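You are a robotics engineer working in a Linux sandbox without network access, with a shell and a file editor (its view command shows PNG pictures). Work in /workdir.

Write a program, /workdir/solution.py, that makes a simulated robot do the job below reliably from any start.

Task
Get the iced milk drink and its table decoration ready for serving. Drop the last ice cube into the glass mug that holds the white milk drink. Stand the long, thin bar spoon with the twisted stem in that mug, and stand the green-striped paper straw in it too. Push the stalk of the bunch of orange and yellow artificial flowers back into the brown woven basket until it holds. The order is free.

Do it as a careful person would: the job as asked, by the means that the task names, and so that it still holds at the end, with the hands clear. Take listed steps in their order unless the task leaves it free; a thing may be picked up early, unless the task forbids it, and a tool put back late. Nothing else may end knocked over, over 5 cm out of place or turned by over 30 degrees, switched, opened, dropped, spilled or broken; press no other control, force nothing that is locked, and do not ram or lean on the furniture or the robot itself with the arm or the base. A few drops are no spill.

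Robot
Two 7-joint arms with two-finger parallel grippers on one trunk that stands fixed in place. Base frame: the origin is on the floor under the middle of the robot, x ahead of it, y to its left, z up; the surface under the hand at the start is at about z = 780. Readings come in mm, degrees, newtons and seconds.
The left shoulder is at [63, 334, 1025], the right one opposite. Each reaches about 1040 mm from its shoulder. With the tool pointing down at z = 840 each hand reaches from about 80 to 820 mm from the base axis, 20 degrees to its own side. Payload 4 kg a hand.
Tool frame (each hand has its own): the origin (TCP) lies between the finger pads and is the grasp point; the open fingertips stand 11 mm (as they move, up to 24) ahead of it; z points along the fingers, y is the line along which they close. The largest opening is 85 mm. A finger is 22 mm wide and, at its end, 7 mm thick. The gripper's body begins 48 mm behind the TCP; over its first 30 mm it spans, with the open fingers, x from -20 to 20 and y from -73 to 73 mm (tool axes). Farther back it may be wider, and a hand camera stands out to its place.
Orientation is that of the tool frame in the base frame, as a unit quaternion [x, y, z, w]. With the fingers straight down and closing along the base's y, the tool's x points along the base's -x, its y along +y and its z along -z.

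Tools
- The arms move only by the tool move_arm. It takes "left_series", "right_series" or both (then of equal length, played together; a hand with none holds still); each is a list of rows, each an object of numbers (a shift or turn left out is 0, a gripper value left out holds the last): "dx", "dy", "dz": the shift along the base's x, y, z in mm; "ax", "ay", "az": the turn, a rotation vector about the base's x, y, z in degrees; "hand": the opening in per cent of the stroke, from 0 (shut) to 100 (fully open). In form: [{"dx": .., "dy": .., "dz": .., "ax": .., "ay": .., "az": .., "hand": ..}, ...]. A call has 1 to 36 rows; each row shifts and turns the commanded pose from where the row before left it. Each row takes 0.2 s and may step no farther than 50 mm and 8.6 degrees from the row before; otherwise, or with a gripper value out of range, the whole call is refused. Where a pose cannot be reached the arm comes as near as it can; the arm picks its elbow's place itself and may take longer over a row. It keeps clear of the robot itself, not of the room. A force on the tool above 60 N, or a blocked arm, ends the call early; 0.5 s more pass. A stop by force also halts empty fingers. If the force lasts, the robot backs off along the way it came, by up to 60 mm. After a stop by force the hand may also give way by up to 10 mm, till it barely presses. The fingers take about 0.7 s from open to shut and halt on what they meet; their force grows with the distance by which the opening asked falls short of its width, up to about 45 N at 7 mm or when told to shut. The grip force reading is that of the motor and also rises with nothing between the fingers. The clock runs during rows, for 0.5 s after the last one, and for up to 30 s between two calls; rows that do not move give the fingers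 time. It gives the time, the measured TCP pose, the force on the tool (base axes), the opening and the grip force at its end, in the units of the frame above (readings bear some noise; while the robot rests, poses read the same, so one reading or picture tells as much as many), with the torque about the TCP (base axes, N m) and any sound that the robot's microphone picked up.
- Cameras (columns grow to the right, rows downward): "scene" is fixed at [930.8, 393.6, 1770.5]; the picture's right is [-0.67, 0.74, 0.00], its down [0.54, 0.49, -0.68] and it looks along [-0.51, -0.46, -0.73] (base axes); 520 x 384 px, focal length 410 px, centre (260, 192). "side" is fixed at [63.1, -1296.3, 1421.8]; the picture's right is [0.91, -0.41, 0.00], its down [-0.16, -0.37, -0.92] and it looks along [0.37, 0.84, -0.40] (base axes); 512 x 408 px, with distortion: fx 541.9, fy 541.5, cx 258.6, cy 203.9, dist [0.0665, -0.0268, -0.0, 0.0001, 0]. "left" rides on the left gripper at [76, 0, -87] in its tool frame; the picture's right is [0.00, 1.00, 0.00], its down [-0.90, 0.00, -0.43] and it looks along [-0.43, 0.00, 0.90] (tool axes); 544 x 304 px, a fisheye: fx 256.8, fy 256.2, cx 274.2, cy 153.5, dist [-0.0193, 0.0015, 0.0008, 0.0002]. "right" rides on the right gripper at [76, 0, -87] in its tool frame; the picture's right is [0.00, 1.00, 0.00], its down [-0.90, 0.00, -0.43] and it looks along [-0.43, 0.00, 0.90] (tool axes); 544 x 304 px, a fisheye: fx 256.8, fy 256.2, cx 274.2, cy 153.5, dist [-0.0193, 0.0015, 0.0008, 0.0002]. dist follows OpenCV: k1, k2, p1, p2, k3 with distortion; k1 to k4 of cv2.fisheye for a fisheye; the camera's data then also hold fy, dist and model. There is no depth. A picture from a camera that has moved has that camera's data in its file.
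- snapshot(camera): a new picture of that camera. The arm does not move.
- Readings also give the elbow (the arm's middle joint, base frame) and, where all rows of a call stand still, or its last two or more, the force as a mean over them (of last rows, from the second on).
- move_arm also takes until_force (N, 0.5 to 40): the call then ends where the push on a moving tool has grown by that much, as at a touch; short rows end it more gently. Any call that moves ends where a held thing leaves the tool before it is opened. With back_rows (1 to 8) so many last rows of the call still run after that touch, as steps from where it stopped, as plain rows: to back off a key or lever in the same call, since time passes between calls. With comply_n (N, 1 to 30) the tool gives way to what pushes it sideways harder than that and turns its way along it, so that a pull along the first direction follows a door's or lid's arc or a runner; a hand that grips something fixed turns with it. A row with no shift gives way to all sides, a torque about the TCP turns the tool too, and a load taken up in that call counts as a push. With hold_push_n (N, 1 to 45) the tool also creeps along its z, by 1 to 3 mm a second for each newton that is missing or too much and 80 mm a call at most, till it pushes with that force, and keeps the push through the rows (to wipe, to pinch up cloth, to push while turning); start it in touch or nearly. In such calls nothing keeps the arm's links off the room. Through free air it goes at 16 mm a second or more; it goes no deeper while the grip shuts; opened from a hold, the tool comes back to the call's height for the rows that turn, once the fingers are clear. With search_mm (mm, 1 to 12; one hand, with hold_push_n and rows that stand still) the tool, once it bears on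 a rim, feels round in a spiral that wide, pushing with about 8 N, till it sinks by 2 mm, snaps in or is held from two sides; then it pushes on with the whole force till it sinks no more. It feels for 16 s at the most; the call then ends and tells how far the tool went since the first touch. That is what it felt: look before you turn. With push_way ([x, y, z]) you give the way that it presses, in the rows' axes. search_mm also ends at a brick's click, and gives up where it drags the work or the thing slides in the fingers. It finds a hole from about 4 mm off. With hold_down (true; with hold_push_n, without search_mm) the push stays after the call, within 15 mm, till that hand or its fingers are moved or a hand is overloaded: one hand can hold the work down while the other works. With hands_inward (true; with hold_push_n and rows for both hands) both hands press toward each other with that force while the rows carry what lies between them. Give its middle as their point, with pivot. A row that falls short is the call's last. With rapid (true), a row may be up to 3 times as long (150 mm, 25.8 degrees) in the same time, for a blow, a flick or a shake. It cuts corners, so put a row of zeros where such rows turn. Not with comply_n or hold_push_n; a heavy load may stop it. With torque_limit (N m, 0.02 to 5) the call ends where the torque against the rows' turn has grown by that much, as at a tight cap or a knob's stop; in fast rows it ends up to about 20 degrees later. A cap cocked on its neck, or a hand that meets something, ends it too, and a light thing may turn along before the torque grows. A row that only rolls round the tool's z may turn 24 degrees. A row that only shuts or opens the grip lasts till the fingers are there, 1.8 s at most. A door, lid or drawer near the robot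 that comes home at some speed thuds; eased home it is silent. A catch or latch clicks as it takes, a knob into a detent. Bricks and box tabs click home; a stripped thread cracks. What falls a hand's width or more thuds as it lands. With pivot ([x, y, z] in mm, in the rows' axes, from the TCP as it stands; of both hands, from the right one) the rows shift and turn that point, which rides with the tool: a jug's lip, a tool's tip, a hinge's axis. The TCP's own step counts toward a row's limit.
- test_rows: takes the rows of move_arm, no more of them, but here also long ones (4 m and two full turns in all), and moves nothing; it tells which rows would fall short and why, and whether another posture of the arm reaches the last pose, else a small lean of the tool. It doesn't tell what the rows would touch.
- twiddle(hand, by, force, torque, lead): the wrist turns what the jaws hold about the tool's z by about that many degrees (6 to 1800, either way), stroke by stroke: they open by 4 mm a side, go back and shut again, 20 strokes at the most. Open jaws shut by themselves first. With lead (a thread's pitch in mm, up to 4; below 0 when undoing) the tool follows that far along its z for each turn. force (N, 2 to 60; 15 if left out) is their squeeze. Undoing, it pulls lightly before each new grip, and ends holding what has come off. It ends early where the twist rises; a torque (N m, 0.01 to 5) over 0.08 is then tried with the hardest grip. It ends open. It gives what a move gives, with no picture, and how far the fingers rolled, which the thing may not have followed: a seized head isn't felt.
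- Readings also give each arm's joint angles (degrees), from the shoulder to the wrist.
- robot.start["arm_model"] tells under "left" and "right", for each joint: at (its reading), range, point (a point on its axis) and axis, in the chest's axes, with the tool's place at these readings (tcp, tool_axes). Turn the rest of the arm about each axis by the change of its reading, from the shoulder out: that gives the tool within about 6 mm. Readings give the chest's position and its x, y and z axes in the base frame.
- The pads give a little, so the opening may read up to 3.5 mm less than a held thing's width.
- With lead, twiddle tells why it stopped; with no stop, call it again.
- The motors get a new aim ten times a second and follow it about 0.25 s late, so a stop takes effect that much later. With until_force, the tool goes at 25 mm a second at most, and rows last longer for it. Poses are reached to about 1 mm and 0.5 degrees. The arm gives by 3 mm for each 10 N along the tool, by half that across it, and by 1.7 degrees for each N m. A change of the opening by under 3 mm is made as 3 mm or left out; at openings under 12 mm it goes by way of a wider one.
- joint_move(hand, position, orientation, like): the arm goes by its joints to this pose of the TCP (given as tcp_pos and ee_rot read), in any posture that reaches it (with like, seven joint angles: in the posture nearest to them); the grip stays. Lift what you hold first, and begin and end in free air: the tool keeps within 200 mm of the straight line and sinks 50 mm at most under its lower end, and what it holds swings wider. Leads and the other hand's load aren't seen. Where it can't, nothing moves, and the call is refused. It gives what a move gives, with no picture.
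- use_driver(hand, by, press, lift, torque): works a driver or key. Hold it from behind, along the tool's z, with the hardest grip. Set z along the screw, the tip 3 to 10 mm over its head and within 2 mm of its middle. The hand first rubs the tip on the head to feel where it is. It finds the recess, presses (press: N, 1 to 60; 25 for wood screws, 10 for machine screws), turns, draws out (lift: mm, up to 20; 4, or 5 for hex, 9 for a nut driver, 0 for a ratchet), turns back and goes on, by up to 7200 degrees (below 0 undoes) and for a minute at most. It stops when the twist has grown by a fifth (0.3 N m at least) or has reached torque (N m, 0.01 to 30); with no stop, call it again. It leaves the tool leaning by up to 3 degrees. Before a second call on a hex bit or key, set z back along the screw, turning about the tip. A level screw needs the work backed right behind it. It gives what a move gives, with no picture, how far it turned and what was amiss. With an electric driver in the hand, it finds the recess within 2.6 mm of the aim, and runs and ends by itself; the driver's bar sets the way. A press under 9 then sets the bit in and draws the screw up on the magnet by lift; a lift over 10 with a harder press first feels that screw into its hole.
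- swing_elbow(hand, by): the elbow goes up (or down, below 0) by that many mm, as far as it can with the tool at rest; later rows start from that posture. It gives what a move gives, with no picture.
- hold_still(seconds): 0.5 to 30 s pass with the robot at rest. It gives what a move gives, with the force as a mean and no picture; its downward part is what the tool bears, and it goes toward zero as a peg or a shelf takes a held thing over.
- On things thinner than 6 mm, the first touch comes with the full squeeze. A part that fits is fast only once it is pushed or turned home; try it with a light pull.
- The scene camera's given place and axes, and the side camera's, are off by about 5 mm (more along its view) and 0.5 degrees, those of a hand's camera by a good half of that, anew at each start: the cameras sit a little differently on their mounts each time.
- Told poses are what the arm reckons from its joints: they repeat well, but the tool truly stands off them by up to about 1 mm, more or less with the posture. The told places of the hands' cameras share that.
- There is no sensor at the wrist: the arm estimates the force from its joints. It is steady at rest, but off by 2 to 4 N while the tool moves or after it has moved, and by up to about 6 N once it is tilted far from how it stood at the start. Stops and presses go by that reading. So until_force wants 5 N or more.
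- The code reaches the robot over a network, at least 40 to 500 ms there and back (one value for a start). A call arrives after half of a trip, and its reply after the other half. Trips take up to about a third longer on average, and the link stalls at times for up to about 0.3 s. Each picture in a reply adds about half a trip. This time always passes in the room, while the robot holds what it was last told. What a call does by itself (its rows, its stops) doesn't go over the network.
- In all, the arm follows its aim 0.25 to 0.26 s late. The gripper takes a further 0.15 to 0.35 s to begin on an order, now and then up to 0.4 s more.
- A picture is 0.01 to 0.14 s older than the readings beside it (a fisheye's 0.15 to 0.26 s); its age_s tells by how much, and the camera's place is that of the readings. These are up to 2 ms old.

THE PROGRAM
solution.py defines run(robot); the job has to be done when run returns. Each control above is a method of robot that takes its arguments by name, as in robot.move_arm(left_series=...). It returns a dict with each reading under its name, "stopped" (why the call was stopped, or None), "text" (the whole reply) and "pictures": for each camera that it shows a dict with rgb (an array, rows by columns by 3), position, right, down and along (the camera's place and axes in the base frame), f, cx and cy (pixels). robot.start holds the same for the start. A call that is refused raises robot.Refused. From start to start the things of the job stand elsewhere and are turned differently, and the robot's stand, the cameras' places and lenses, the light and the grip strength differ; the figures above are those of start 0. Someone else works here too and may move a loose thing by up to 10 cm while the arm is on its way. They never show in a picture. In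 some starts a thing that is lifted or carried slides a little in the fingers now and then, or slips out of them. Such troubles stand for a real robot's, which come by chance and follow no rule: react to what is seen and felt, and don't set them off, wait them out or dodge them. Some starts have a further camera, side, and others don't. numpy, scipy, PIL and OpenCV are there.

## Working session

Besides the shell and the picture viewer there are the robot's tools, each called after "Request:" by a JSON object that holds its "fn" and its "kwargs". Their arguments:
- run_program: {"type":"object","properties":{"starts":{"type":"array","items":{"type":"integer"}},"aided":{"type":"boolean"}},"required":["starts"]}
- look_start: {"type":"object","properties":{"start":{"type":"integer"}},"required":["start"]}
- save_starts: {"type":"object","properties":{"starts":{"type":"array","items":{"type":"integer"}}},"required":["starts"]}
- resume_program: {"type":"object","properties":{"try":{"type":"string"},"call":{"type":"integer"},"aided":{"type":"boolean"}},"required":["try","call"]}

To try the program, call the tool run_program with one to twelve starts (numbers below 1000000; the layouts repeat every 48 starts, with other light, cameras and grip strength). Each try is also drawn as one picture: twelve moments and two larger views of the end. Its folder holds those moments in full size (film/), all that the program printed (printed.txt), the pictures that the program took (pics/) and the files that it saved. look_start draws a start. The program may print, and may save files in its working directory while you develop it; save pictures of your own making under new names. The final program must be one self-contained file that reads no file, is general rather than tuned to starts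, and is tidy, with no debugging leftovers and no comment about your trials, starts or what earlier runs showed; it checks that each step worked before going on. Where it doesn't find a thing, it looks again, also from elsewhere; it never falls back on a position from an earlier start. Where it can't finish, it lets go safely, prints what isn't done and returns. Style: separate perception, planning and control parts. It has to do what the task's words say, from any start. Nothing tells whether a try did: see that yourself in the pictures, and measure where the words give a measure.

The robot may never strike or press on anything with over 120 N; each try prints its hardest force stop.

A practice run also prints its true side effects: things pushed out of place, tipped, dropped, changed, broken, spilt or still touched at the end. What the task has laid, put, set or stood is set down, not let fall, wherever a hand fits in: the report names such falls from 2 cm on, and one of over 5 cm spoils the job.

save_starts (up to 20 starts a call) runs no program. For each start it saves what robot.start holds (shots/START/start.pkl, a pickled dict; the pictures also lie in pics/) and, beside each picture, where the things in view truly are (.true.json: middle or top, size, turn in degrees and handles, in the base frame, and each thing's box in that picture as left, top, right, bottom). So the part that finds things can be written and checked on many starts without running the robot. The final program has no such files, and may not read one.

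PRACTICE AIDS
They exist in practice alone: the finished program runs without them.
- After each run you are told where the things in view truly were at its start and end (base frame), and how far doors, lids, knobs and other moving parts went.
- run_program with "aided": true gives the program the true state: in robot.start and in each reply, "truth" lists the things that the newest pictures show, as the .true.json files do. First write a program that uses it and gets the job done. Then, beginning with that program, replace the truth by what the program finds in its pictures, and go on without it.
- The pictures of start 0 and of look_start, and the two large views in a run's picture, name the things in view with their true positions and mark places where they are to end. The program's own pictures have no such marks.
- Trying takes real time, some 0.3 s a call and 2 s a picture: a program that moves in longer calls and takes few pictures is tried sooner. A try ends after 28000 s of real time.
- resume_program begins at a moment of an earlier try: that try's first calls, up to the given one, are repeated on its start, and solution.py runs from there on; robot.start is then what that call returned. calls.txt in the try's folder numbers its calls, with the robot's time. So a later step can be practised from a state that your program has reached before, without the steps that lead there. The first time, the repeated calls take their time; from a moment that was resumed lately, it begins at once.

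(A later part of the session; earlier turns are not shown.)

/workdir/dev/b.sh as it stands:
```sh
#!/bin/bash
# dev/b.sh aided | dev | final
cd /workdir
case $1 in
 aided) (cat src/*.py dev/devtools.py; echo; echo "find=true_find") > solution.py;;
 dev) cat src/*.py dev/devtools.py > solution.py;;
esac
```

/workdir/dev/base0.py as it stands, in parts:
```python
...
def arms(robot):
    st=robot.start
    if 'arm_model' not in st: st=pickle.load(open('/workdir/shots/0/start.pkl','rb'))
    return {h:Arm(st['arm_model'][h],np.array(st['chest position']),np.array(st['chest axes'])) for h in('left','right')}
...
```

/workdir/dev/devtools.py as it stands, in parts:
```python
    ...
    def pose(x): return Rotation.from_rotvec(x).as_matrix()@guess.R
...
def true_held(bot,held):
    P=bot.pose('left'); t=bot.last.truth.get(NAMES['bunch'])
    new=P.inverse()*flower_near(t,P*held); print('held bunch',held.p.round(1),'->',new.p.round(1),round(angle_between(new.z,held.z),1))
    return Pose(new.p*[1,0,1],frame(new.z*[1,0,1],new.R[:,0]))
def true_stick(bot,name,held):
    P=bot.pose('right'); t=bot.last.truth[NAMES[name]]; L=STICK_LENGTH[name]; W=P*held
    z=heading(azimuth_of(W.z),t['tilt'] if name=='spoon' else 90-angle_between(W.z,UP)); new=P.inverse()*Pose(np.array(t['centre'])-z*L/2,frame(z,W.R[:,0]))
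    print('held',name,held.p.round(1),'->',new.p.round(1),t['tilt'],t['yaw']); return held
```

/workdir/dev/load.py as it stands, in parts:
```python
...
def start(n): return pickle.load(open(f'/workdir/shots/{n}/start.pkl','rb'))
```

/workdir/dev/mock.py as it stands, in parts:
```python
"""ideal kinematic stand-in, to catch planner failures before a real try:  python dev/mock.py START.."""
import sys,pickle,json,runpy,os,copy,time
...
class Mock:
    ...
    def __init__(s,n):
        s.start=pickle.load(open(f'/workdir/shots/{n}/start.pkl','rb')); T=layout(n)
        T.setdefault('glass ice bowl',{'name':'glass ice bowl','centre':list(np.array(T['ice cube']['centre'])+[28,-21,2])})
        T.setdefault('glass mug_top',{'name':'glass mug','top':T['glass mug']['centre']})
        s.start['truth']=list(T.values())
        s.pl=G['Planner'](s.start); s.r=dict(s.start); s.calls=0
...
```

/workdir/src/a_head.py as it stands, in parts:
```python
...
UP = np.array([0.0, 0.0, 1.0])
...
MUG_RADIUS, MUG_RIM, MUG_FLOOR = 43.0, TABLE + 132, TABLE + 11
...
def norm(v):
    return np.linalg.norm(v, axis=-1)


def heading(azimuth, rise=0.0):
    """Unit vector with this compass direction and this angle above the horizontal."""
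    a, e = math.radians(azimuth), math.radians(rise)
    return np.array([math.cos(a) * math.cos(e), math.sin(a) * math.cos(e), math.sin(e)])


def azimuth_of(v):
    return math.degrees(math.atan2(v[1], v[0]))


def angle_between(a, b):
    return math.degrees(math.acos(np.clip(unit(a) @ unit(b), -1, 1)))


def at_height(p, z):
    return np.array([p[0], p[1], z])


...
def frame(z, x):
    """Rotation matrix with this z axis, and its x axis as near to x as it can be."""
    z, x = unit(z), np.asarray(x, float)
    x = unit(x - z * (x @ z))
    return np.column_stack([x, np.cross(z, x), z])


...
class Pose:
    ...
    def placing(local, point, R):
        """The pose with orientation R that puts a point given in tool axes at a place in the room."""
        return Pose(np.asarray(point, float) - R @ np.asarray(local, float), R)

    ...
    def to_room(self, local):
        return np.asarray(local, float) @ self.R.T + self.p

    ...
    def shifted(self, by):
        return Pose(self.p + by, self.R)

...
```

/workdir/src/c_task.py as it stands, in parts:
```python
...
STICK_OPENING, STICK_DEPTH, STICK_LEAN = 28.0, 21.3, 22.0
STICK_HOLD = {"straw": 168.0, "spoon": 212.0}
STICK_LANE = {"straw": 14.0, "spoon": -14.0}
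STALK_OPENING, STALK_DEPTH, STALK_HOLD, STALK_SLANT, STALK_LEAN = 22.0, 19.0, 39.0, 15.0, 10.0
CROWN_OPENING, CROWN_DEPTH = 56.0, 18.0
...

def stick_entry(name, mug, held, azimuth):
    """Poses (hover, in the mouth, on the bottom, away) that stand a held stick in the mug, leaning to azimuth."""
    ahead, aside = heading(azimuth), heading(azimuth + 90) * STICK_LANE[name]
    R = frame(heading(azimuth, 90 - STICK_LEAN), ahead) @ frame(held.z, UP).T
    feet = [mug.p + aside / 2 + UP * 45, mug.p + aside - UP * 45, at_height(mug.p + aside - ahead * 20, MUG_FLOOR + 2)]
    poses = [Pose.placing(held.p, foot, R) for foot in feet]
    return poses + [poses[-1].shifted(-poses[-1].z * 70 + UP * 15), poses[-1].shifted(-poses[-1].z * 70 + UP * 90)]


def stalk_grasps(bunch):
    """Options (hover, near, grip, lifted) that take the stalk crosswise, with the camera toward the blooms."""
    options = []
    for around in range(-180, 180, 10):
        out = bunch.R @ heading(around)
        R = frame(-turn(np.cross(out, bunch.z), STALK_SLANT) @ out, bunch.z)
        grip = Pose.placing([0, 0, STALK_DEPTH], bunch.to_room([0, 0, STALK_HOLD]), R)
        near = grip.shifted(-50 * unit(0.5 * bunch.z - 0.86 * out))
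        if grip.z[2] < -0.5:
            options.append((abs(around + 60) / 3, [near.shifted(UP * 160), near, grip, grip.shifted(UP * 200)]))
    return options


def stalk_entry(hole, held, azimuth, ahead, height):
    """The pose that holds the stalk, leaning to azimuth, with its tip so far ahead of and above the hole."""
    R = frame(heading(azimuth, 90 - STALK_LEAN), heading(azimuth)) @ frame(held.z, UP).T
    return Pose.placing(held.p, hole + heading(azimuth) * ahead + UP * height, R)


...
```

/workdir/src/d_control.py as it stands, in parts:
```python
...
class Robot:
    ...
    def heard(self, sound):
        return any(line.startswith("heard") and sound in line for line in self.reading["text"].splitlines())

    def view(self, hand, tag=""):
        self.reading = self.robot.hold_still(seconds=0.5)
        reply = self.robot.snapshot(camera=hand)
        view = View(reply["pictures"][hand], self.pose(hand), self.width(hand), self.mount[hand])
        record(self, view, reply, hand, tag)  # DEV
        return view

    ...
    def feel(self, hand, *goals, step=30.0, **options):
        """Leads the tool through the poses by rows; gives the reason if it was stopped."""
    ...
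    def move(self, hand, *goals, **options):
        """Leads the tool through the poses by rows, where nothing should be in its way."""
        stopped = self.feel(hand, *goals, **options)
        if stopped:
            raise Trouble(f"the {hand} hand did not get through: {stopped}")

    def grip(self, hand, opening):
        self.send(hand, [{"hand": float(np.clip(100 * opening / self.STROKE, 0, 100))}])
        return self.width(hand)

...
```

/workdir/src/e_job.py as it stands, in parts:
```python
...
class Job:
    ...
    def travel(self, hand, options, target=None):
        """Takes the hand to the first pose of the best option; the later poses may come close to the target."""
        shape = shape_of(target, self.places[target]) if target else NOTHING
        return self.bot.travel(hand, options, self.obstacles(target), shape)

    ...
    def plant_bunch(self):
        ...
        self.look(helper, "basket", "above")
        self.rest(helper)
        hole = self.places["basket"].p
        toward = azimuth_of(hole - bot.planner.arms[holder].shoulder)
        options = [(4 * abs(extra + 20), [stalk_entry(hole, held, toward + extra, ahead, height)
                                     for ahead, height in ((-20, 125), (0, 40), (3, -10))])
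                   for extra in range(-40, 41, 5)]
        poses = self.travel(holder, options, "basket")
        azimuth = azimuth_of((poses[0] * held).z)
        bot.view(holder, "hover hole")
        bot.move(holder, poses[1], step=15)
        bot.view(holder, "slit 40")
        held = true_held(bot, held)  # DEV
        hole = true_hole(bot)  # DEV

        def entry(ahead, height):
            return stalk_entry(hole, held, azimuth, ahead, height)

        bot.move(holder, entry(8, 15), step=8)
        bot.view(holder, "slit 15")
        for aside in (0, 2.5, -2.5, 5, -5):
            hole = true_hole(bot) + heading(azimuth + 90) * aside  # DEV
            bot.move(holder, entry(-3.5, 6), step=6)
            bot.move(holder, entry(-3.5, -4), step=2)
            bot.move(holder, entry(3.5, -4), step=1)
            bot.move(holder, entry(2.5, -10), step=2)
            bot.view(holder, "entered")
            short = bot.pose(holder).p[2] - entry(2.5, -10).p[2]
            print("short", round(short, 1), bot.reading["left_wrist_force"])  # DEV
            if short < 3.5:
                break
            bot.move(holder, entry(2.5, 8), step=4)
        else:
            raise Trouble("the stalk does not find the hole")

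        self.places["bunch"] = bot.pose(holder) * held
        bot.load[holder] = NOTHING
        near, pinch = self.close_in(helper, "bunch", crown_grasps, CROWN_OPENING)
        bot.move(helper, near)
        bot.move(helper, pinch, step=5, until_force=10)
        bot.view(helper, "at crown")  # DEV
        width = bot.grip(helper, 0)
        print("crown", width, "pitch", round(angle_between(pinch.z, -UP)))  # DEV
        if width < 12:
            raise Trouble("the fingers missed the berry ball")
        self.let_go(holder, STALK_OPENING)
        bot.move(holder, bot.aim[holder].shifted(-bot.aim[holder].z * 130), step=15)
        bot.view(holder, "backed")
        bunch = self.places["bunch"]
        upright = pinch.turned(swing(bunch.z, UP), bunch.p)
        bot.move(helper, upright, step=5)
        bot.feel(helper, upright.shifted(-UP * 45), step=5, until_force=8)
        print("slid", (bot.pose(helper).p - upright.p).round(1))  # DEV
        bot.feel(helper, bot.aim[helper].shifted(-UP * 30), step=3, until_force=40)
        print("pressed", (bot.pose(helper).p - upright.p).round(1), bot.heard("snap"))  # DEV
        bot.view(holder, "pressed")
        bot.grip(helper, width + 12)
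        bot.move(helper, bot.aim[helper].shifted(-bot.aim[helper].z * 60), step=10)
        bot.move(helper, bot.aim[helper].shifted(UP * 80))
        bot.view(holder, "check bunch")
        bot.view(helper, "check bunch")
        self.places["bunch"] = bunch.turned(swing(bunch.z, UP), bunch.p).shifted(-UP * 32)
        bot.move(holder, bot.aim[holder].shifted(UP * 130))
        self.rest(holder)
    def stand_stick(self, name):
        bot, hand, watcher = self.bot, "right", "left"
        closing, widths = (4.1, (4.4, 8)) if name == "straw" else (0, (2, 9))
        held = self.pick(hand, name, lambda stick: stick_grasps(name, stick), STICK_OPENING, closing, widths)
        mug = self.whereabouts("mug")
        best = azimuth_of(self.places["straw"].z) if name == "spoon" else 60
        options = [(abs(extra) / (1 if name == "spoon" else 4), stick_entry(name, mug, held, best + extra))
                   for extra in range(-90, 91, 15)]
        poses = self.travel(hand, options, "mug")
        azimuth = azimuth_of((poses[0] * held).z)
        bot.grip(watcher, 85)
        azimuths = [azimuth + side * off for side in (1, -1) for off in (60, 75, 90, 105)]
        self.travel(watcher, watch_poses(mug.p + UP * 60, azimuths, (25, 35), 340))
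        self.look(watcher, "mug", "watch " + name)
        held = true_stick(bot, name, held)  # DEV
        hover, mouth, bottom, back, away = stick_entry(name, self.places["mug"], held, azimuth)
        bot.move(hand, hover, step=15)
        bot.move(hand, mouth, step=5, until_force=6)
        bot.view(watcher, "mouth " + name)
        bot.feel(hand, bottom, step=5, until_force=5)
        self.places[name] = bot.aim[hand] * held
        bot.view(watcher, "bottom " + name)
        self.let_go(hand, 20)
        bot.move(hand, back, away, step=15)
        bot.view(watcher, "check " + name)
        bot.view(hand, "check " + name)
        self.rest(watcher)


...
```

View /workdir/tmp/m.png

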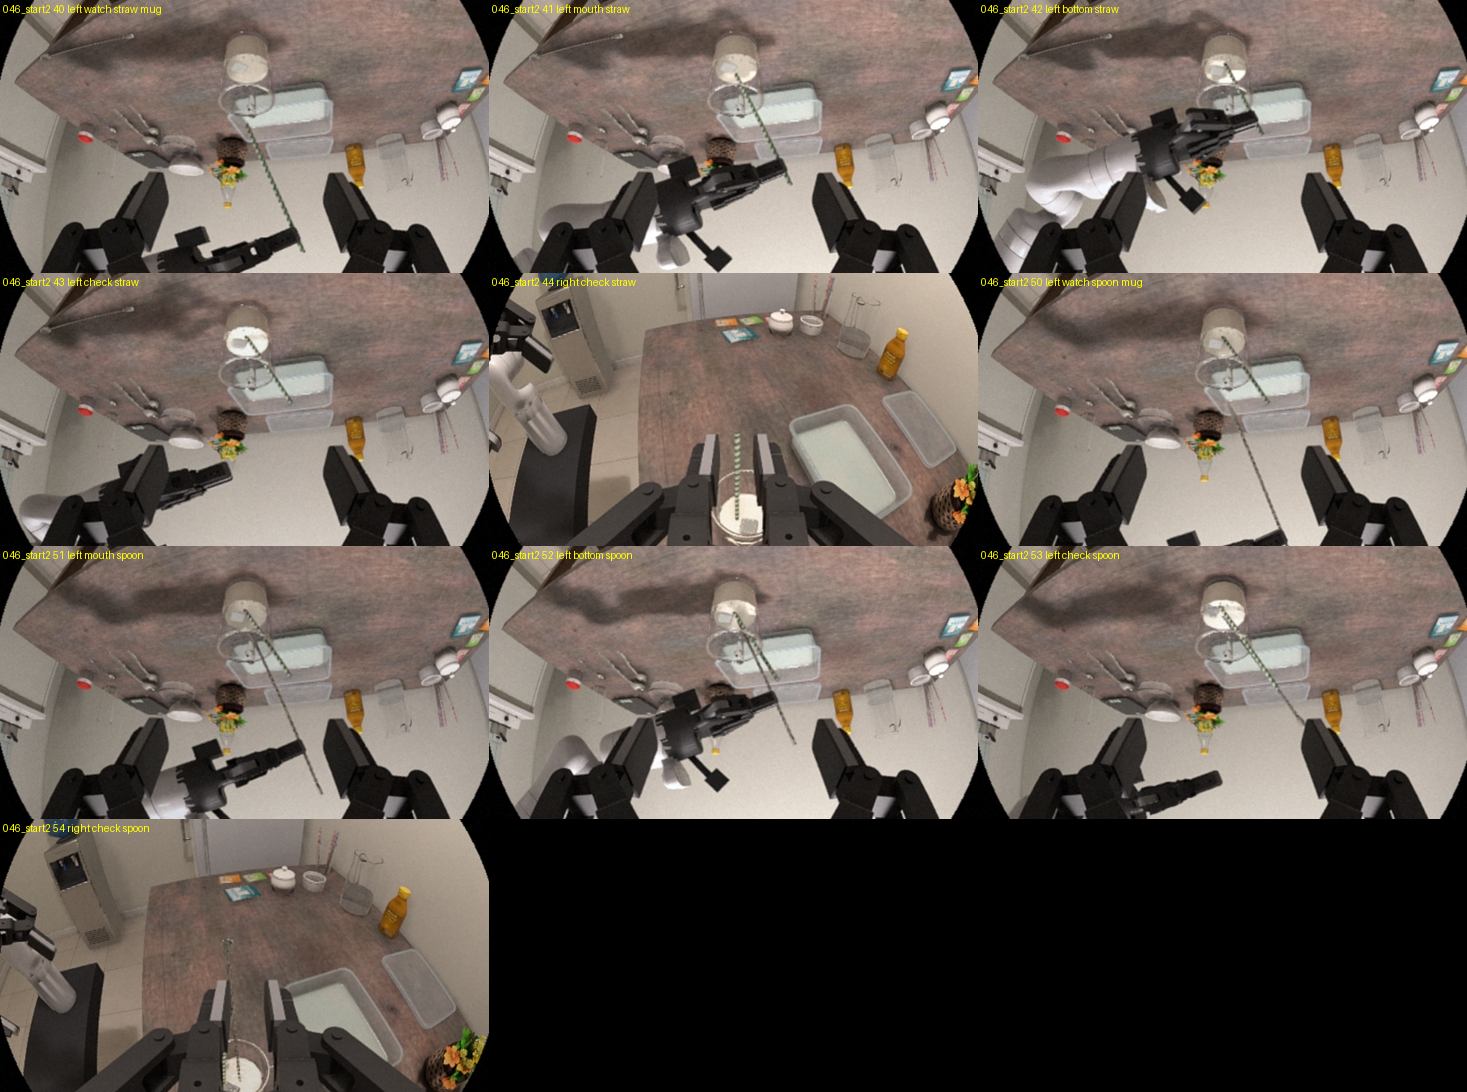

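```bash
cd /workdir && python - <<'EOF'
s=open('src/c_task.py').read()
s=s.replace('STICK_LANE = {"straw": 14.0, "spoon": -14.0}\n','')
i=s.index('def stick_entry'); j=s.index('def stalk_grasps')
s=s[:i]+'''def stick_entry(mug, held, azimuth, neighbour):
    """Poses (hover, in the mouth, on the bottom, back, away) that stand a held stick in the mug, leaning to azimuth.
    It passes above a neighbour that already stands there, on the side of that one's foot."""
    ahead, aside = heading(azimuth), heading(azimuth + 90)
    aside = aside * (0 if neighbour is None else -14 * np.sign(neighbour.z @ aside))
    R = frame(heading(azimuth, 90 - STICK_LEAN), ahead) @ frame(held.z, UP).T
    feet = [mug.p + aside / 2 - ahead * 5 + UP * 45, mug.p + aside - ahead * 14 - UP * 45,
            at_height(mug.p + aside - ahead * 22, MUG_FLOOR + 1)]
    poses = [Pose.placing(held.p, foot, R) for foot in feet]
    return poses + [poses[-1].shifted(-poses[-1].z * 70 + UP * 15), poses[-1].shifted(-poses[-1].z * 70 + UP * 90)]


def stick_entries(mug, held, shoulder, neighbour):
    """Options that let a first stick lean well to one side of the arm, and a second one across the first."""
    best = azimuth_of(mug.p - shoulder) + 55
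    options = []
    for azimuth in range(-180, 180, 12):
        if neighbour is None:
            cost = angle_between(heading(azimuth), heading(best))
        else:
            cost = 2 * abs(angle_between(heading(azimuth), at_height(neighbour.z, 0)) - 85)
        if cost < 100:
            options.append((cost, stick_entry(mug, held, azimuth, neighbour)))
    return options


'''+s[j:]
s=s.replace('''def stalk_entry(hole, held, azimuth, ahead, height):''','''def stalk_entry(hole, held, azimuth, ahead, height, lean=STALK_LEAN):''').replace("heading(azimuth, 90 - STALK_LEAN)","heading(azimuth, 90 - lean)")
open('src/c_task.py','w').write(s)
s=open('src/e_job.py').read()
i=s.index('        best = azimuth_of(self.places["straw"].z)'); j=s.index('        azimuth = azimuth_of((poses[0] * held).z)\n        bot.grip(watcher')
s=s[:i]+'''        neighbour = self.places["straw"] if name == "spoon" else None
        poses = self.travel(hand, stick_entries(mug, held, bot.planner.arms[hand].shoulder, neighbour), "mug")
'''+s[j:]
s=s.replace('stick_entry(name, self.places["mug"], held, azimuth)','stick_entry(self.places["mug"], held, azimuth, neighbour)').replace("azimuths, (25, 35), 340)","azimuths, (35, 45, 25), 330)")
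s=s.replace('''        def entry(ahead, height):
            return stalk_entry(hole, held, azimuth, ahead, height)
''','''        def entry(ahead, height, lean=STALK_LEAN):
            return stalk_entry(hole, held, azimuth, ahead, height, lean)
''')
s=s.replace('''            bot.move(holder, entry(2.5, -10), step=2)''','''            bot.move(holder, entry(2.5, -9), step=2)''').replace("entry(2.5, -10).p[2]","entry(2.5, -9).p[2]")
s=s.replace('''            print("short", round(short, 1), bot.reading["left_wrist_force"])  # DEV
''','''            if short > 1.5: print("short", round(short, 1), bot.reading["left_wrist_force"])  # DEV
''')
s=s.replace('''        self.places["bunch"] = bot.pose(holder) * held
''','''        bot.move(holder, entry(2.5, -5.5, 4), step=3)
        self.places["bunch"] = bot.pose(holder) * held
''')
s=s.replace('''        print("crown", width, "pitch", round(angle_between(pinch.z, -UP)))  # DEV
''','''        bot.view(helper, "shut crown")  # DEV
''')
s=s.replace('''        bot.move(holder, bot.aim[holder].shifted(-bot.aim[holder].z * 130), step=15)
        bot.view(holder, "backed")
''','''        bot.view(holder, "opened")  # DEV
        bot.move(holder, bot.aim[holder].shifted(-bot.aim[holder].z * 140), step=15)
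        bot.view(holder, "backed")
''')
i=s.index('        print("slid"'); j=s.index('        bot.view(holder, "pressed")')
s=s[:i]+'''        slid = upright.p[2] - bot.pose(helper).p[2]
        for k in range(6):
            stopped = bot.feel(helper, bot.aim[helper].shifted(-UP * 10), step=3)
            if stopped or bot.heard("snap") or bot.reading[helper + "_wrist_force"][2] > 48:
                break
        print("crown", width, "tilt", round(angle_between(pinch.z, -UP)), "slid", round(slid), round(upright.p[2] - bot.pose(helper).p[2]), k, bot.heard("snap"), bot.reading[helper + "_wrist_force"][2])  # DEV
        bot.feel(helper, bot.pose(helper).shifted(UP * 1), step=10)
'''+s[j:]
open('src/e_job.py','w').write(s)
s=open('dev/devtools.py').read()
s=s.replace("; print('held bunch',held.p.round(1),'->',new.p.round(1),round(angle_between(new.z,held.z),1))","\n    if norm(new.p-held.p)>2.5: print('held bunch',(new.p-held.p).round(1),round(angle_between(new.z,held.z),1))")
s=s.replace("    print('held',name,held.p.round(1),'->',new.p.round(1),t['tilt'],t['yaw']); return held","    d=(np.array(t['centre'])-W.to_room([0,0,L/2]))@P.R\n    if norm(d)>3.5: print('held',name,d.round(0),t['tilt'],t['yaw'])\n    return Pose(new.p*[1,0,1],frame(new.z*[1,0,1],new.R[:,0])) if name=='spoon' else held")
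open('dev/devtools.py','w').write(s)
s=open('dev/mock.py').read()
s=s.replace("s.start['truth']=","s.start['text']='heard: snap'; s.start['truth']=")
open('dev/mock.py','w').write(s)
EOF
cat > dev/mockall.sh <<'EOF'
cd /workdir; export OMP_NUM_THREADS=1 OPENBLAS_NUM_THREADS=1; (python dev/mock.py $(seq 0 23) > tmp/a.txt 2>&1 & python dev/mock.py $(seq 24 47) > tmp/b.txt 2>&1; wait); cat tmp/a.txt tmp/b.txt
EOF
bash dev/b.sh aided; bash dev/mockall.sh
```

```text
s0 s1 s2 s3 s4 s5 s6 s7 s8 s9 s10 s11 s12 s13 s14 s15 s16 s17 s18 s19 s20 s21 s22 s23 s24 s25 s26 s27 s28 s29 s30 s31 s32 s33 s34 s35 s36 s37 s38 s39 s40 s41 s42 s43 s44 s45 s46 s47 
```

Request:
{"fn": "run_program", "kwargs": {"starts": [100,101,102,103,104,105,106,107,108,109,110,111], "aided": true}}

```text
start 100: the program crashed; ended at 281 s after 171 calls; force stops 0; side effects: none; picture: runs/047_start100/film.png
truly, at the start (base frame, mm): ice cube middle [822.0, -274.0, 796.0], turned 143.0 degrees; glass mug middle [375.0, 53.0, 846.0], turned -80.0 degrees; bar spoon middle [443.0, -215.0, 784.0], turned 0.0 degrees; glass mug top [371.0, 76.0, 791.0], turned -80.0 degrees; paper straw middle [449.0, -339.0, 783.0], turned -110.0 degrees; woven flower basket middle [867.0, -129.0, 826.0], turned -172.0 degrees; artificial flower bunch middle [478.0, 304.0, 836.0], turned -138.0 degrees
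truly, at the end (base frame, mm): ice cube middle [371.0, 68.0, 835.0], turned 151.0 degrees; glass mug middle [375.0, 53.0, 846.0], turned -80.0 degrees; bar spoon middle [443.0, -215.0, 784.0], turned 0.0 degrees; glass mug top [371.0, 76.0, 791.0], turned -80.0 degrees; paper straw middle [449.0, -339.0, 783.0], turned -110.0 degrees; woven flower basket middle [868.0, -131.0, 826.0], turned -173.0 degrees; lid middle [1061.0, -170.0, 990.0], turned -60.0 degrees; glass ice bowl middle [850.0, -295.0, 798.0], turned -90.0 degrees; artificial flower bunch middle [984.0, -200.0, 850.0], turned -154.0 degrees; spoon middle [670.0, -320.0, 789.0], turned -4.0 degrees; water bottle middle [1061.0, -170.0, 886.0], turned -60.0 degrees; clear plastic tub middle [700.0, 100.0, 812.0], turned -88.0 degrees; serving spoon middle [700.0, -385.0, 791.0], turned 3.0 degrees; coconut jelly middle [699.0, 100.0, 790.0]; cereal bowl middle [1000.0, -340.0, 814.0], turned -90.0 degrees; teaspoon middle [640.0, -490.0, 787.0], turned 5.0 degrees
truly, parts that move: golden syrup bottle flip lid turns from 0 (shut) to 150 (open) degrees: -0 at the start, -0 to -0 on the way, -0 at the end; dial turns from 0 (shut) to 355 (open) degrees: 0 at the start, 0 to 0 on the way, 0 at the end; kitchen scale tare button slides from 0 (shut) to 2 (open) mm: -0 at the start, -0 to -0 on the way, -0 at the end
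bunch: a thing slipped out of the right hand
Traceback (most recent call last):
  File "solution.py", line 940, in run
    Job(robot).run()
    ~~~~~~~~~~~~~~^^
  File "solution.py", line 708, in run
    step()
    ~~~~^^
  File "solution.py", line 835, in plant_bunch
    held = self.pick(holder, "bunch", stalk_grasps, STALK_OPENING, 0, (5, 12))
  File "solution.py", line 776, in pick
    near, grip, lifted = self.close_in(hand, name, options_for, opening)
                         ~~~~~~~~~~~~~^^^^^^^^^^^^^^^^^^^^^^^^^^^^^^^^^^
  File "solution.py", line 761, in close_in
    poses = self.travel(hand, options_for(self.whereabouts(name)), name)
  File "solution.py", line 723, in travel
    return self.bot.travel(hand, options, self.obstacles(target), shape)
           ~~~~~~~~~~~~~~~^^^^^^^^^^^^^^^^^^^^^^^^^^^^^^^^^^^^^^^^^^^^^^
  File "solution.py", line 671, in travel
    ranked = self.planner.choose(hand, self.joints(hand), options, room, 600 * (attempt + 1))
  File "solution.py", line 332, in choose
    each = max(6, tries // len(options))
                  ~~~~~~^^~~~~~~~~~~~~~
ZeroDivisionError: integer division or modulo by zero

start 101: the program ran to its end; ended at 466 s after 261 calls; force stops 0; side effects: none; picture: runs/047_start101/film.png
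truly, at the start (base frame, mm): ice cube middle [772.0, -374.0, 796.0], turned 143.0 degrees; glass mug middle [428.0, -18.0, 846.0], turned 1.0 degrees; bar spoon middle [360.0, -497.0, 784.0], turned -88.0 degrees; glass mug top [404.0, -18.0, 791.0], turned 1.0 degrees; paper straw middle [301.0, -191.0, 783.0], turned -83.0 degrees; woven flower basket middle [597.0, -241.0, 826.0], turned -39.0 degrees; artificial flower bunch middle [428.0, 204.0, 836.0], turned -138.0 degrees; clear plastic tub middle [650.0, 0.0, 812.0], turned -88.0 degrees; coconut jelly middle [649.0, 0.0, 790.0]
truly, at the end (base frame, mm): ice cube middle [396.0, -3.0, 835.0], turned 76.0 degrees; glass mug middle [428.0, -18.0, 846.0], turned 1.0 degrees; bar spoon middle [444.0, -11.0, 917.0], turned -165.0 degrees; glass mug top [404.0, -18.0, 791.0], turned 1.0 degrees; paper straw middle [401.0, 1.0, 878.0], turned -62.0 degrees; woven flower basket middle [596.0, -244.0, 826.0], turned -40.0 degrees; artificial flower bunch middle [580.0, -246.0, 877.0], turned -111.0 degrees; clear plastic tub middle [650.0, 0.0, 812.0], turned -88.0 degrees; coconut jelly middle [649.0, 0.0, 790.0]
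truly, parts that move: golden syrup bottle flip lid turns from 0 (shut) to 150 (open) degrees: -0 at the start, -0 to -0 on the way, -0 at the end; dial turns from 0 (shut) to 355 (open) degrees: 0 at the start, 0 to 0 on the way, 0 at the end; kitchen scale tare button slides from 0 (shut) to 2 (open) mm: -0 at the start, -0 to -0 on the way, -0 at the end
crown 19.6 tilt 3 slid 30 33 1 True 24.8

start 102: the program ran to its end; ended at 609 s after 425 calls; force stops 0; side effects: straws straw3 broken; picture: runs/047_start102/film.png
truly, at the start (base frame, mm): ice cube middle [822.0, -274.0, 796.0], turned 143.0 degrees; glass mug middle [378.0, 41.0, 846.0], turned -157.0 degrees; bar spoon middle [381.0, -379.0, 784.0], turned -54.0 degrees; glass mug top [400.0, 50.0, 791.0], turned -157.0 degrees; paper straw middle [496.0, -140.0, 783.0], turned 118.0 degrees; woven flower basket middle [865.0, -102.0, 826.0], turned 176.0 degrees; artificial flower bunch middle [478.0, 304.0, 836.0], turned -138.0 degrees; spoon middle [670.0, -320.0, 789.0], turned -4.0 degrees
truly, at the end (base frame, mm): ice cube middle [405.0, 28.0, 834.0], turned -83.0 degrees; glass mug middle [378.0, 41.0, 846.0], turned -157.0 degrees; bar spoon middle [437.0, 66.0, 916.0], turned -158.0 degrees; glass mug top [400.0, 50.0, 791.0], turned -157.0 degrees; paper straw middle [503.0, -137.0, 782.0], turned 118.0 degrees; woven flower basket middle [846.0, -91.0, 826.0], turned 156.0 degrees
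truly, parts that move: dial turns from 0 (shut) to 355 (open) degrees: 0 at the start, 0 to 0 on the way, 0 at the end; golden syrup bottle flip lid turns from 0 (shut) to 150 (open) degrees: -0 at the start, -0 to -0 on the way, -0 at the end; kitchen scale tare button slides from 0 (shut) to 2 (open) mm: -0 at the start, -0 to -0 on the way, -0 at the end
bunch: a thing slipped out of the left hand
held bunch [-1.1  0.1 -5.1] 9.7
short 3.4 [0.3, -3.2, 3.2]
crown 20.1 tilt 35 slid 5 7 3 False 2.3
straw: the fingers shut to 3.1 mm, which is not the straw
straw: the fingers shut to 3.7 mm, which is not the straw
straw: the fingers shut to 3.1 mm, which is not the straw
straw: the fingers shut to 4.0 mm, which is not the straw
straw: the fingers shut to 3.1 mm, which is not the straw
Not done: straw

start 103: the program ran to its end; ended at 548 s after 365 calls; force stops 0; side effects: straws straw3 broken; picture: runs/047_start103/film.png
truly, at the start (base frame, mm): ice cube middle [772.0, -324.0, 796.0], turned 143.0 degrees; glass mug middle [371.0, 46.0, 846.0], turned 30.0 degrees; bar spoon middle [307.0, -358.0, 784.0], turned 72.0 degrees; glass mug top [350.0, 34.0, 791.0], turned 30.0 degrees; paper straw middle [364.0, -150.0, 783.0], turned -15.0 degrees; woven flower basket middle [582.0, -221.0, 826.0], turned -166.0 degrees; artificial flower bunch middle [428.0, 254.0, 836.0], turned -138.0 degrees; clear plastic tub middle [650.0, 50.0, 812.0], turned -88.0 degrees
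truly, at the end (base frame, mm): ice cube middle [336.0, 41.0, 835.0], turned -107.0 degrees; glass mug middle [371.0, 46.0, 846.0], turned 30.0 degrees; bar spoon middle [354.0, 74.0, 916.0], turned -94.0 degrees; glass mug top [350.0, 34.0, 791.0], turned 30.0 degrees; paper straw middle [364.0, -150.0, 781.0], turned -15.0 degrees; woven flower basket middle [583.0, -226.0, 826.0], turned -165.0 degrees; artificial flower bunch middle [568.0, -230.0, 877.0], turned -107.0 degrees; clear plastic tub middle [650.0, 50.0, 812.0], turned -88.0 degrees; coconut jelly middle [649.0, 50.0, 790.0]
truly, parts that move: dial turns from 0 (shut) to 355 (open) degrees: 0 at the start, 0 to 0 on the way, 0 at the end; golden syrup bottle flip lid turns from 0 (shut) to 150 (open) degrees: -0 at the start, -0 to -0 on the way, -0 at the end; kitchen scale tare button slides from 0 (shut) to 2 (open) mm: -0 at the start, -0 to -0 on the way, -0 at the end
crown 19.6 tilt 2 slid 30 34 1 True 27.7
straw: the fingers shut to 3.1 mm, which is not the straw
straw: the fingers shut to 0.0 mm, which is not the straw
straw: the fingers shut to 0.0 mm, which is not the straw
straw: the fingers shut to 0.0 mm, which is not the straw
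straw: the fingers shut to 0.0 mm, which is not the straw
Not done: straw

start 104: the program ran to its end; ended at 415 s after 257 calls; force stops 0; side effects: none; picture: runs/047_start104/film.png
truly, at the start (base frame, mm): ice cube middle [772.0, -324.0, 796.0], turned 143.0 degrees; glass mug middle [333.0, -4.0, 846.0], turned 93.0 degrees; bar spoon middle [376.0, -302.0, 784.0], turned 43.0 degrees; glass mug top [334.0, -28.0, 791.0], turned 93.0 degrees; paper straw middle [481.0, -146.0, 783.0], turned -163.0 degrees; woven flower basket middle [657.0, -208.0, 826.0], turned 86.0 degrees; clear plastic tub middle [650.0, 50.0, 812.0], turned -88.0 degrees; coconut jelly middle [649.0, 50.0, 790.0]; artificial flower bunch middle [428.0, 254.0, 836.0], turned -138.0 degrees; spoon middle [620.0, -370.0, 789.0], turned -4.0 degrees; teaspoon middle [590.0, -540.0, 787.0], turned 5.0 degrees; serving spoon middle [650.0, -435.0, 791.0], turned 3.0 degrees
truly, at the end (base frame, mm): ice cube middle [311.0, -20.0, 834.0], turned 157.0 degrees; glass mug middle [333.0, -4.0, 846.0], turned 93.0 degrees; bar spoon middle [297.0, -12.0, 917.0], turned -24.0 degrees; glass mug top [334.0, -28.0, 791.0], turned 93.0 degrees; paper straw middle [324.0, -3.0, 893.0], turned 85.0 degrees; woven flower basket middle [659.0, -209.0, 826.0], turned 86.0 degrees; artificial flower bunch middle [644.0, -213.0, 877.0], turned -106.0 degrees; clear plastic tub middle [650.0, 50.0, 812.0], turned -88.0 degrees; coconut jelly middle [649.0, 50.0, 790.0]
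truly, parts that move: dial turns from 0 (shut) to 355 (open) degrees: 0 at the start, 0 to 0 on the way, 0 at the end; golden syrup bottle flip lid turns from 0 (shut) to 150 (open) degrees: -0 at the start, -0 to -0 on the way, -0 at the end; kitchen scale tare button slides from 0 (shut) to 2 (open) mm: -0 at the start, -0 to -0 on the way, -0 at the end
crown 19.5 tilt 20 slid 32 35 1 True 23.3

start 105: the program ran to its end; ended at 572 s after 357 calls; force stops 0; side effects: straws straw3 broken; picture: runs/047_start105/film.png
truly, at the start (base frame, mm): ice cube middle [872.0, -275.0, 796.0], turned 143.0 degrees; glass mug middle [465.0, 50.0, 846.0], turned -50.0 degrees; bar spoon middle [437.0, -293.0, 784.0], turned -97.0 degrees; glass mug top [450.0, 68.0, 791.0], turned -50.0 degrees; paper straw middle [590.0, -85.0, 783.0], turned 77.0 degrees; woven flower basket middle [939.0, -119.0, 826.0], turned -139.0 degrees; artificial flower bunch middle [528.0, 304.0, 836.0], turned -138.0 degrees
truly, at the end (base frame, mm): ice cube middle [464.0, 55.0, 835.0], turned -168.0 degrees; glass mug middle [465.0, 50.0, 846.0], turned -50.0 degrees; bar spoon middle [489.0, 56.0, 917.0], turned 164.0 degrees; glass mug top [450.0, 68.0, 791.0], turned -50.0 degrees; paper straw middle [597.0, -86.0, 781.0], turned 77.0 degrees; woven flower basket middle [943.0, -120.0, 826.0], turned -137.0 degrees
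truly, parts that move: golden syrup bottle flip lid turns from 0 (shut) to 150 (open) degrees: -0 at the start, -0 to -0 on the way, -0 at the end; dial turns from 0 (shut) to 355 (open) degrees: 0 at the start, 0 to 0 on the way, 0 at the end; kitchen scale tare button slides from 0 (shut) to 2 (open) mm: -0 at the start, -0 to -0 on the way, -0 at the end
held bunch [-2.1  1.6 -1.3] 2.0
crown 19.5 tilt 54 slid 31 34 3 True 2.5
straw: the fingers shut to 3.6 mm, which is not the straw
straw: the fingers shut to 0.0 mm, which is not the straw
straw: the fingers shut to 2.6 mm, which is not the straw
straw: the fingers shut to 2.6 mm, which is not the straw
straw: the fingers shut to 3.3 mm, which is not the straw
Not done: straw

start 106: the program crashed; ended at 235 s after 150 calls; force stops 0; side effects: flower bunch is still touched; picture: runs/047_start106/film.png
truly, at the start (base frame, mm): ice cube middle [872.0, -325.0, 796.0], turned 143.0 degrees; glass mug middle [437.0, -73.0, 846.0], turned -142.0 degrees; bar spoon middle [426.0, -318.0, 784.0], turned -69.0 degrees; glass mug top [456.0, -58.0, 791.0], turned -142.0 degrees; paper straw middle [571.0, -227.0, 783.0], turned -106.0 degrees; woven flower basket middle [798.0, -163.0, 826.0], turned -14.0 degrees; artificial flower bunch middle [528.0, 254.0, 836.0], turned -138.0 degrees
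truly, at the end (base frame, mm): ice cube middle [444.0, -65.0, 835.0], turned -166.0 degrees; glass mug middle [437.0, -73.0, 846.0], turned -142.0 degrees; bar spoon middle [426.0, -318.0, 784.0], turned -69.0 degrees; glass mug top [456.0, -58.0, 791.0], turned -142.0 degrees; paper straw middle [571.0, -227.0, 783.0], turned -106.0 degrees; woven flower basket middle [802.0, -162.0, 827.0], turned -11.0 degrees; artificial flower bunch middle [796.0, -170.0, 905.0], turned -131.0 degrees; clear plastic tub middle [750.0, 50.0, 812.0], turned -88.0 degrees; coconut jelly middle [749.0, 50.0, 790.0]; glass ice bowl middle [898.0, -345.0, 798.0], turned -89.0 degrees; spoon middle [720.0, -370.0, 789.0], turned -4.0 degrees; serving spoon middle [750.0, -435.0, 791.0], turned 3.0 degrees; lid middle [1110.0, -220.0, 990.0], turned -60.0 degrees; water bottle middle [1110.0, -220.0, 886.0], turned -60.0 degrees; cereal bowl middle [1050.0, -390.0, 814.0], turned -90.0 degrees; clear tub lid middle [1080.0, 80.0, 785.0], turned -92.0 degrees
truly, parts that move: golden syrup bottle flip lid turns from 0 (shut) to 150 (open) degrees: -0 at the start, -0 to -0 on the way, -0 at the end; dial turns from 0 (shut) to 355 (open) degrees: 0 at the start, 0 to 0 on the way, 0 at the end; kitchen scale tare button slides from 0 (shut) to 2 (open) mm: -0 at the start, -0 to -0 on the way, -0 at the end
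bunch: the fingers missed the berry ball
Traceback (most recent call last):
  File "solution.py", line 708, in run
    step()
    ~~~~^^
  File "solution.py", line 885, in plant_bunch
    raise Trouble("the fingers missed the berry ball")
<run_path>.Trouble: the fingers missed the berry ball

During handling of the above exception, another exception occurred:

Traceback (most recent call last):
  File "solution.py", line 940, in run
    Job(robot).run()
    ~~~~~~~~~~~~~~^^
  File "solution.py", line 712, in run
    self.recover()
    ~~~~~~~~~~~~^^
  File "solution.py", line 804, in recover
    self.let_go(hand, max(bot.width(hand), 30))
    ~~~~~~~~~~~^^^^^^^^^^^^^^^^^^^^^^^^^^^^^^^^
  File "solution.py", line 798, in let_go
    self.bot.grip(hand, opening)
    ~~~~~~~~~~~~~^^^^^^^^^^^^^^^
  File "solution.py", line 649, in grip
    self.send(hand, [{"hand": float(np.clip(100 * opening / self.STROKE, 0, 100))}])
    ~~~~~~~~~^^^^^^^^^^^^^^^^^^^^^^^^^^^^^^^^^^^^^^^^^^^^^^^^^^^^^^^^^^^^^^^^^^^^^^^
  File "solution.py", line 624, in send
    return self.take(hand, reply)
           ~~~~~~~~~^^^^^^^^^^^^^
  File "solution.py", line 618, in take
    raise Trouble(f"a thing slipped out of the {hand} hand")
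<run_path>.Trouble: a thing slipped out of the left hand

start 107: the program ran to its end; ended at 602 s after 391 calls; force stops 0; side effects: straws straw3 broken; picture: runs/047_start107/film.png
truly, at the start (base frame, mm): ice cube middle [822.0, -274.0, 796.0], turned 143.0 degrees; glass mug middle [389.0, 177.0, 846.0], turned 5.0 degrees; bar spoon middle [339.0, -130.0, 784.0], turned 73.0 degrees; glass mug top [365.0, 175.0, 791.0], turned 5.0 degrees; paper straw middle [525.0, -195.0, 783.0], turned 77.0 degrees; woven flower basket middle [842.0, -125.0, 826.0], turned -179.0 degrees; artificial flower bunch middle [478.0, 304.0, 836.0], turned -138.0 degrees
truly, at the end (base frame, mm): ice cube middle [381.0, 188.0, 835.0], turned 129.0 degrees; glass mug middle [389.0, 177.0, 846.0], turned 5.0 degrees; bar spoon middle [400.0, 196.0, 916.0], turned -150.0 degrees; glass mug top [365.0, 175.0, 791.0], turned 5.0 degrees; paper straw middle [539.0, -198.0, 782.0], turned 80.0 degrees; woven flower basket middle [846.0, -126.0, 826.0], turned -179.0 degrees
truly, parts that move: golden syrup bottle flip lid turns from 0 (shut) to 150 (open) degrees: -0 at the start, -0 to -0 on the way, -0 at the end; dial turns from 0 (shut) to 355 (open) degrees: 0 at the start, 0 to 0 on the way, 0 at the end; kitchen scale tare button slides from 0 (shut) to 2 (open) mm: -0 at the start, -0 to -0 on the way, -0 at the end
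crown 19.7 tilt 54 slid 30 33 2 True 26.9
straw: the fingers shut to 3.6 mm, which is not the straw
straw: the fingers shut to 0.0 mm, which is not the straw
straw: the fingers shut to 3.1 mm, which is not the straw
straw: the fingers shut to 3.6 mm, which is not the straw
held straw [-413.  -35. -309.] 109 80.0
held spoon [ 0. -3. -2.] 68 -144.0

start 108: the program ran to its end; ended at 466 s after 262 calls; force stops 0; side effects: none; picture: runs/047_start108/film.png
truly, at the start (base frame, mm): ice cube middle [772.0, -324.0, 796.0], turned 143.0 degrees; glass mug middle [379.0, 24.0, 846.0], turned -47.0 degrees; bar spoon middle [282.0, -324.0, 784.0], turned 84.0 degrees; glass mug top [363.0, 41.0, 791.0], turned -47.0 degrees; paper straw middle [501.0, -254.0, 783.0], turned -40.0 degrees; woven flower basket middle [695.0, -193.0, 826.0], turned -94.0 degrees; artificial flower bunch middle [428.0, 254.0, 836.0], turned -138.0 degrees; clear plastic tub middle [650.0, 50.0, 812.0], turned -88.0 degrees; coconut jelly middle [649.0, 50.0, 790.0]
truly, at the end (base frame, mm): ice cube middle [360.0, 60.0, 835.0], turned -174.0 degrees; glass mug middle [379.0, 24.0, 846.0], turned -47.0 degrees; bar spoon middle [402.0, 52.0, 917.0], turned -158.0 degrees; glass mug top [363.0, 41.0, 791.0], turned -47.0 degrees; paper straw middle [358.0, 59.0, 878.0], turned -63.0 degrees; woven flower basket middle [696.0, -196.0, 826.0], turned -95.0 degrees; clear plastic tub middle [650.0, 50.0, 812.0], turned -88.0 degrees; coconut jelly middle [649.0, 50.0, 790.0]
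truly, parts that move: dial turns from 0 (shut) to 355 (open) degrees: 0 at the start, 0 to 0 on the way, 0 at the end; golden syrup bottle flip lid turns from 0 (shut) to 150 (open) degrees: -0 at the start, -0 to -0 on the way, -0 at the end; kitchen scale tare button slides from 0 (shut) to 2 (open) mm: -0 at the start, -0 to -0 on the way, -0 at the end
crown 19.7 tilt 20 slid 32 35 1 True 18.9

start 109: the program ran to its end; ended at 442 s after 314 calls; force stops 0; side effects: straws straw3 broken; picture: runs/047_start109/film.png
truly, at the start (base frame, mm): ice cube middle [822.0, -324.0, 796.0], turned 143.0 degrees; glass mug middle [507.0, 111.0, 846.0], turned -47.0 degrees; bar spoon middle [398.0, -320.0, 784.0], turned 112.0 degrees; glass mug top [491.0, 128.0, 791.0], turned -47.0 degrees; paper straw middle [505.0, -308.0, 783.0], turned -105.0 degrees; woven flower basket middle [763.0, -166.0, 826.0], turned 78.0 degrees; artificial flower bunch middle [423.0, 249.0, 825.0], turned -123.0 degrees; clear plastic tub middle [700.0, 50.0, 812.0], turned -88.0 degrees; coconut jelly middle [699.0, 50.0, 790.0]
truly, at the end (base frame, mm): ice cube middle [482.0, 144.0, 835.0], turned 125.0 degrees; glass mug middle [507.0, 111.0, 846.0], turned -47.0 degrees; bar spoon middle [530.0, 138.0, 917.0], turned -160.0 degrees; glass mug top [491.0, 128.0, 791.0], turned -47.0 degrees; paper straw middle [489.0, 147.0, 877.0], turned -64.0 degrees; woven flower basket middle [763.0, -166.0, 826.0], turned 77.0 degrees; clear plastic tub middle [700.0, 50.0, 812.0], turned -88.0 degrees; coconut jelly middle [699.0, 50.0, 790.0]
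truly, parts that move: golden syrup bottle flip lid turns from 0 (shut) to 150 (open) degrees: -0 at the start, -0 to -0 on the way, -0 at the end; dial turns from 0 (shut) to 355 (open) degrees: 0 at the start, 0 to 0 on the way, 0 at the end; kitchen scale tare button slides from 0 (shut) to 2 (open) mm: -0 at the start, -0 to -0 on the way, -0 at the end
crown 19.6 tilt 20 slid 34 35 1 True 23.3
straw: the fingers shut to 4.0 mm, which is not the straw
straw: the fingers shut to 3.6 mm, which is not the straw

start 110: the program ran to its end; ended at 540 s after 307 calls; force stops 0; side effects: none; picture: runs/047_start110/film.png
truly, at the start (base frame, mm): ice cube middle [822.0, -324.0, 796.0], turned 143.0 degrees; glass mug middle [369.0, 104.0, 846.0], turned -54.0 degrees; bar spoon middle [340.0, -320.0, 784.0], turned 107.0 degrees; glass mug top [355.0, 123.0, 791.0], turned -54.0 degrees; paper straw middle [540.0, -198.0, 783.0], turned -33.0 degrees; woven flower basket middle [885.0, -165.0, 826.0], turned -86.0 degrees; artificial flower bunch middle [478.0, 254.0, 836.0], turned -138.0 degrees
truly, at the end (base frame, mm): ice cube middle [338.0, 141.0, 834.0], turned 134.0 degrees; glass mug middle [369.0, 104.0, 846.0], turned -54.0 degrees; bar spoon middle [388.0, 146.0, 917.0], turned -144.0 degrees; glass mug top [355.0, 123.0, 791.0], turned -54.0 degrees; paper straw middle [354.0, 152.0, 897.0], turned -56.0 degrees; woven flower basket middle [886.0, -163.0, 826.0], turned -86.0 degrees
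truly, parts that move: golden syrup bottle flip lid turns from 0 (shut) to 150 (open) degrees: -0 at the start, -0 to -0 on the way, -0 at the end; dial turns from 0 (shut) to 355 (open) degrees: 0 at the start, 0 to 0 on the way, 0 at the end; kitchen scale tare button slides from 0 (shut) to 2 (open) mm: -0 at the start, -0 to -0 on the way, -0 at the end
bunch: a thing slipped out of the right hand
bunch: the left arm finds no way to where it is needed
bunch: the left arm finds no way to where it is needed
bunch: the left arm finds no way to where it is needed
bunch: the left arm finds no way to where it is needed
Not done: bunch

start 111: the program ran to its end; ended at 462 s after 267 calls; force stops 0; side effects: none; picture: runs/047_start111/film.png
truly, at the start (base frame, mm): ice cube middle [822.0, -274.0, 796.0], turned 143.0 degrees; glass mug middle [361.0, 112.0, 846.0], turned -153.0 degrees; bar spoon middle [354.0, -145.0, 784.0], turned 74.0 degrees; glass mug top [382.0, 123.0, 791.0], turned -153.0 degrees; paper straw middle [467.0, -133.0, 783.0], turned 106.0 degrees; woven flower basket middle [658.0, -120.0, 826.0], turned -164.0 degrees; artificial flower bunch middle [478.0, 304.0, 836.0], turned -138.0 degrees
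truly, at the end (base frame, mm): ice cube middle [365.0, 131.0, 835.0], turned -159.0 degrees; glass mug middle [361.0, 112.0, 846.0], turned -153.0 degrees; bar spoon middle [413.0, 149.0, 917.0], turned -138.0 degrees; glass mug top [382.0, 123.0, 791.0], turned -153.0 degrees; paper straw middle [379.0, 144.0, 879.0], turned -52.0 degrees; woven flower basket middle [659.0, -120.0, 826.0], turned -164.0 degrees; artificial flower bunch middle [644.0, -125.0, 877.0], turned -104.0 degrees
truly, parts that move: golden syrup bottle flip lid turns from 0 (shut) to 150 (open) degrees: -0 at the start, -0 to -0 on the way, -0 at the end; dial turns from 0 (shut) to 355 (open) degrees: 0 at the start, 0 to 0 on the way, 0 at the end; kitchen scale tare button slides from 0 (shut) to 2 (open) mm: -0 at the start, -0 to -0 on the way, -0 at the end
crown 19.5 tilt 19 slid 32 35 1 True 23.1
```

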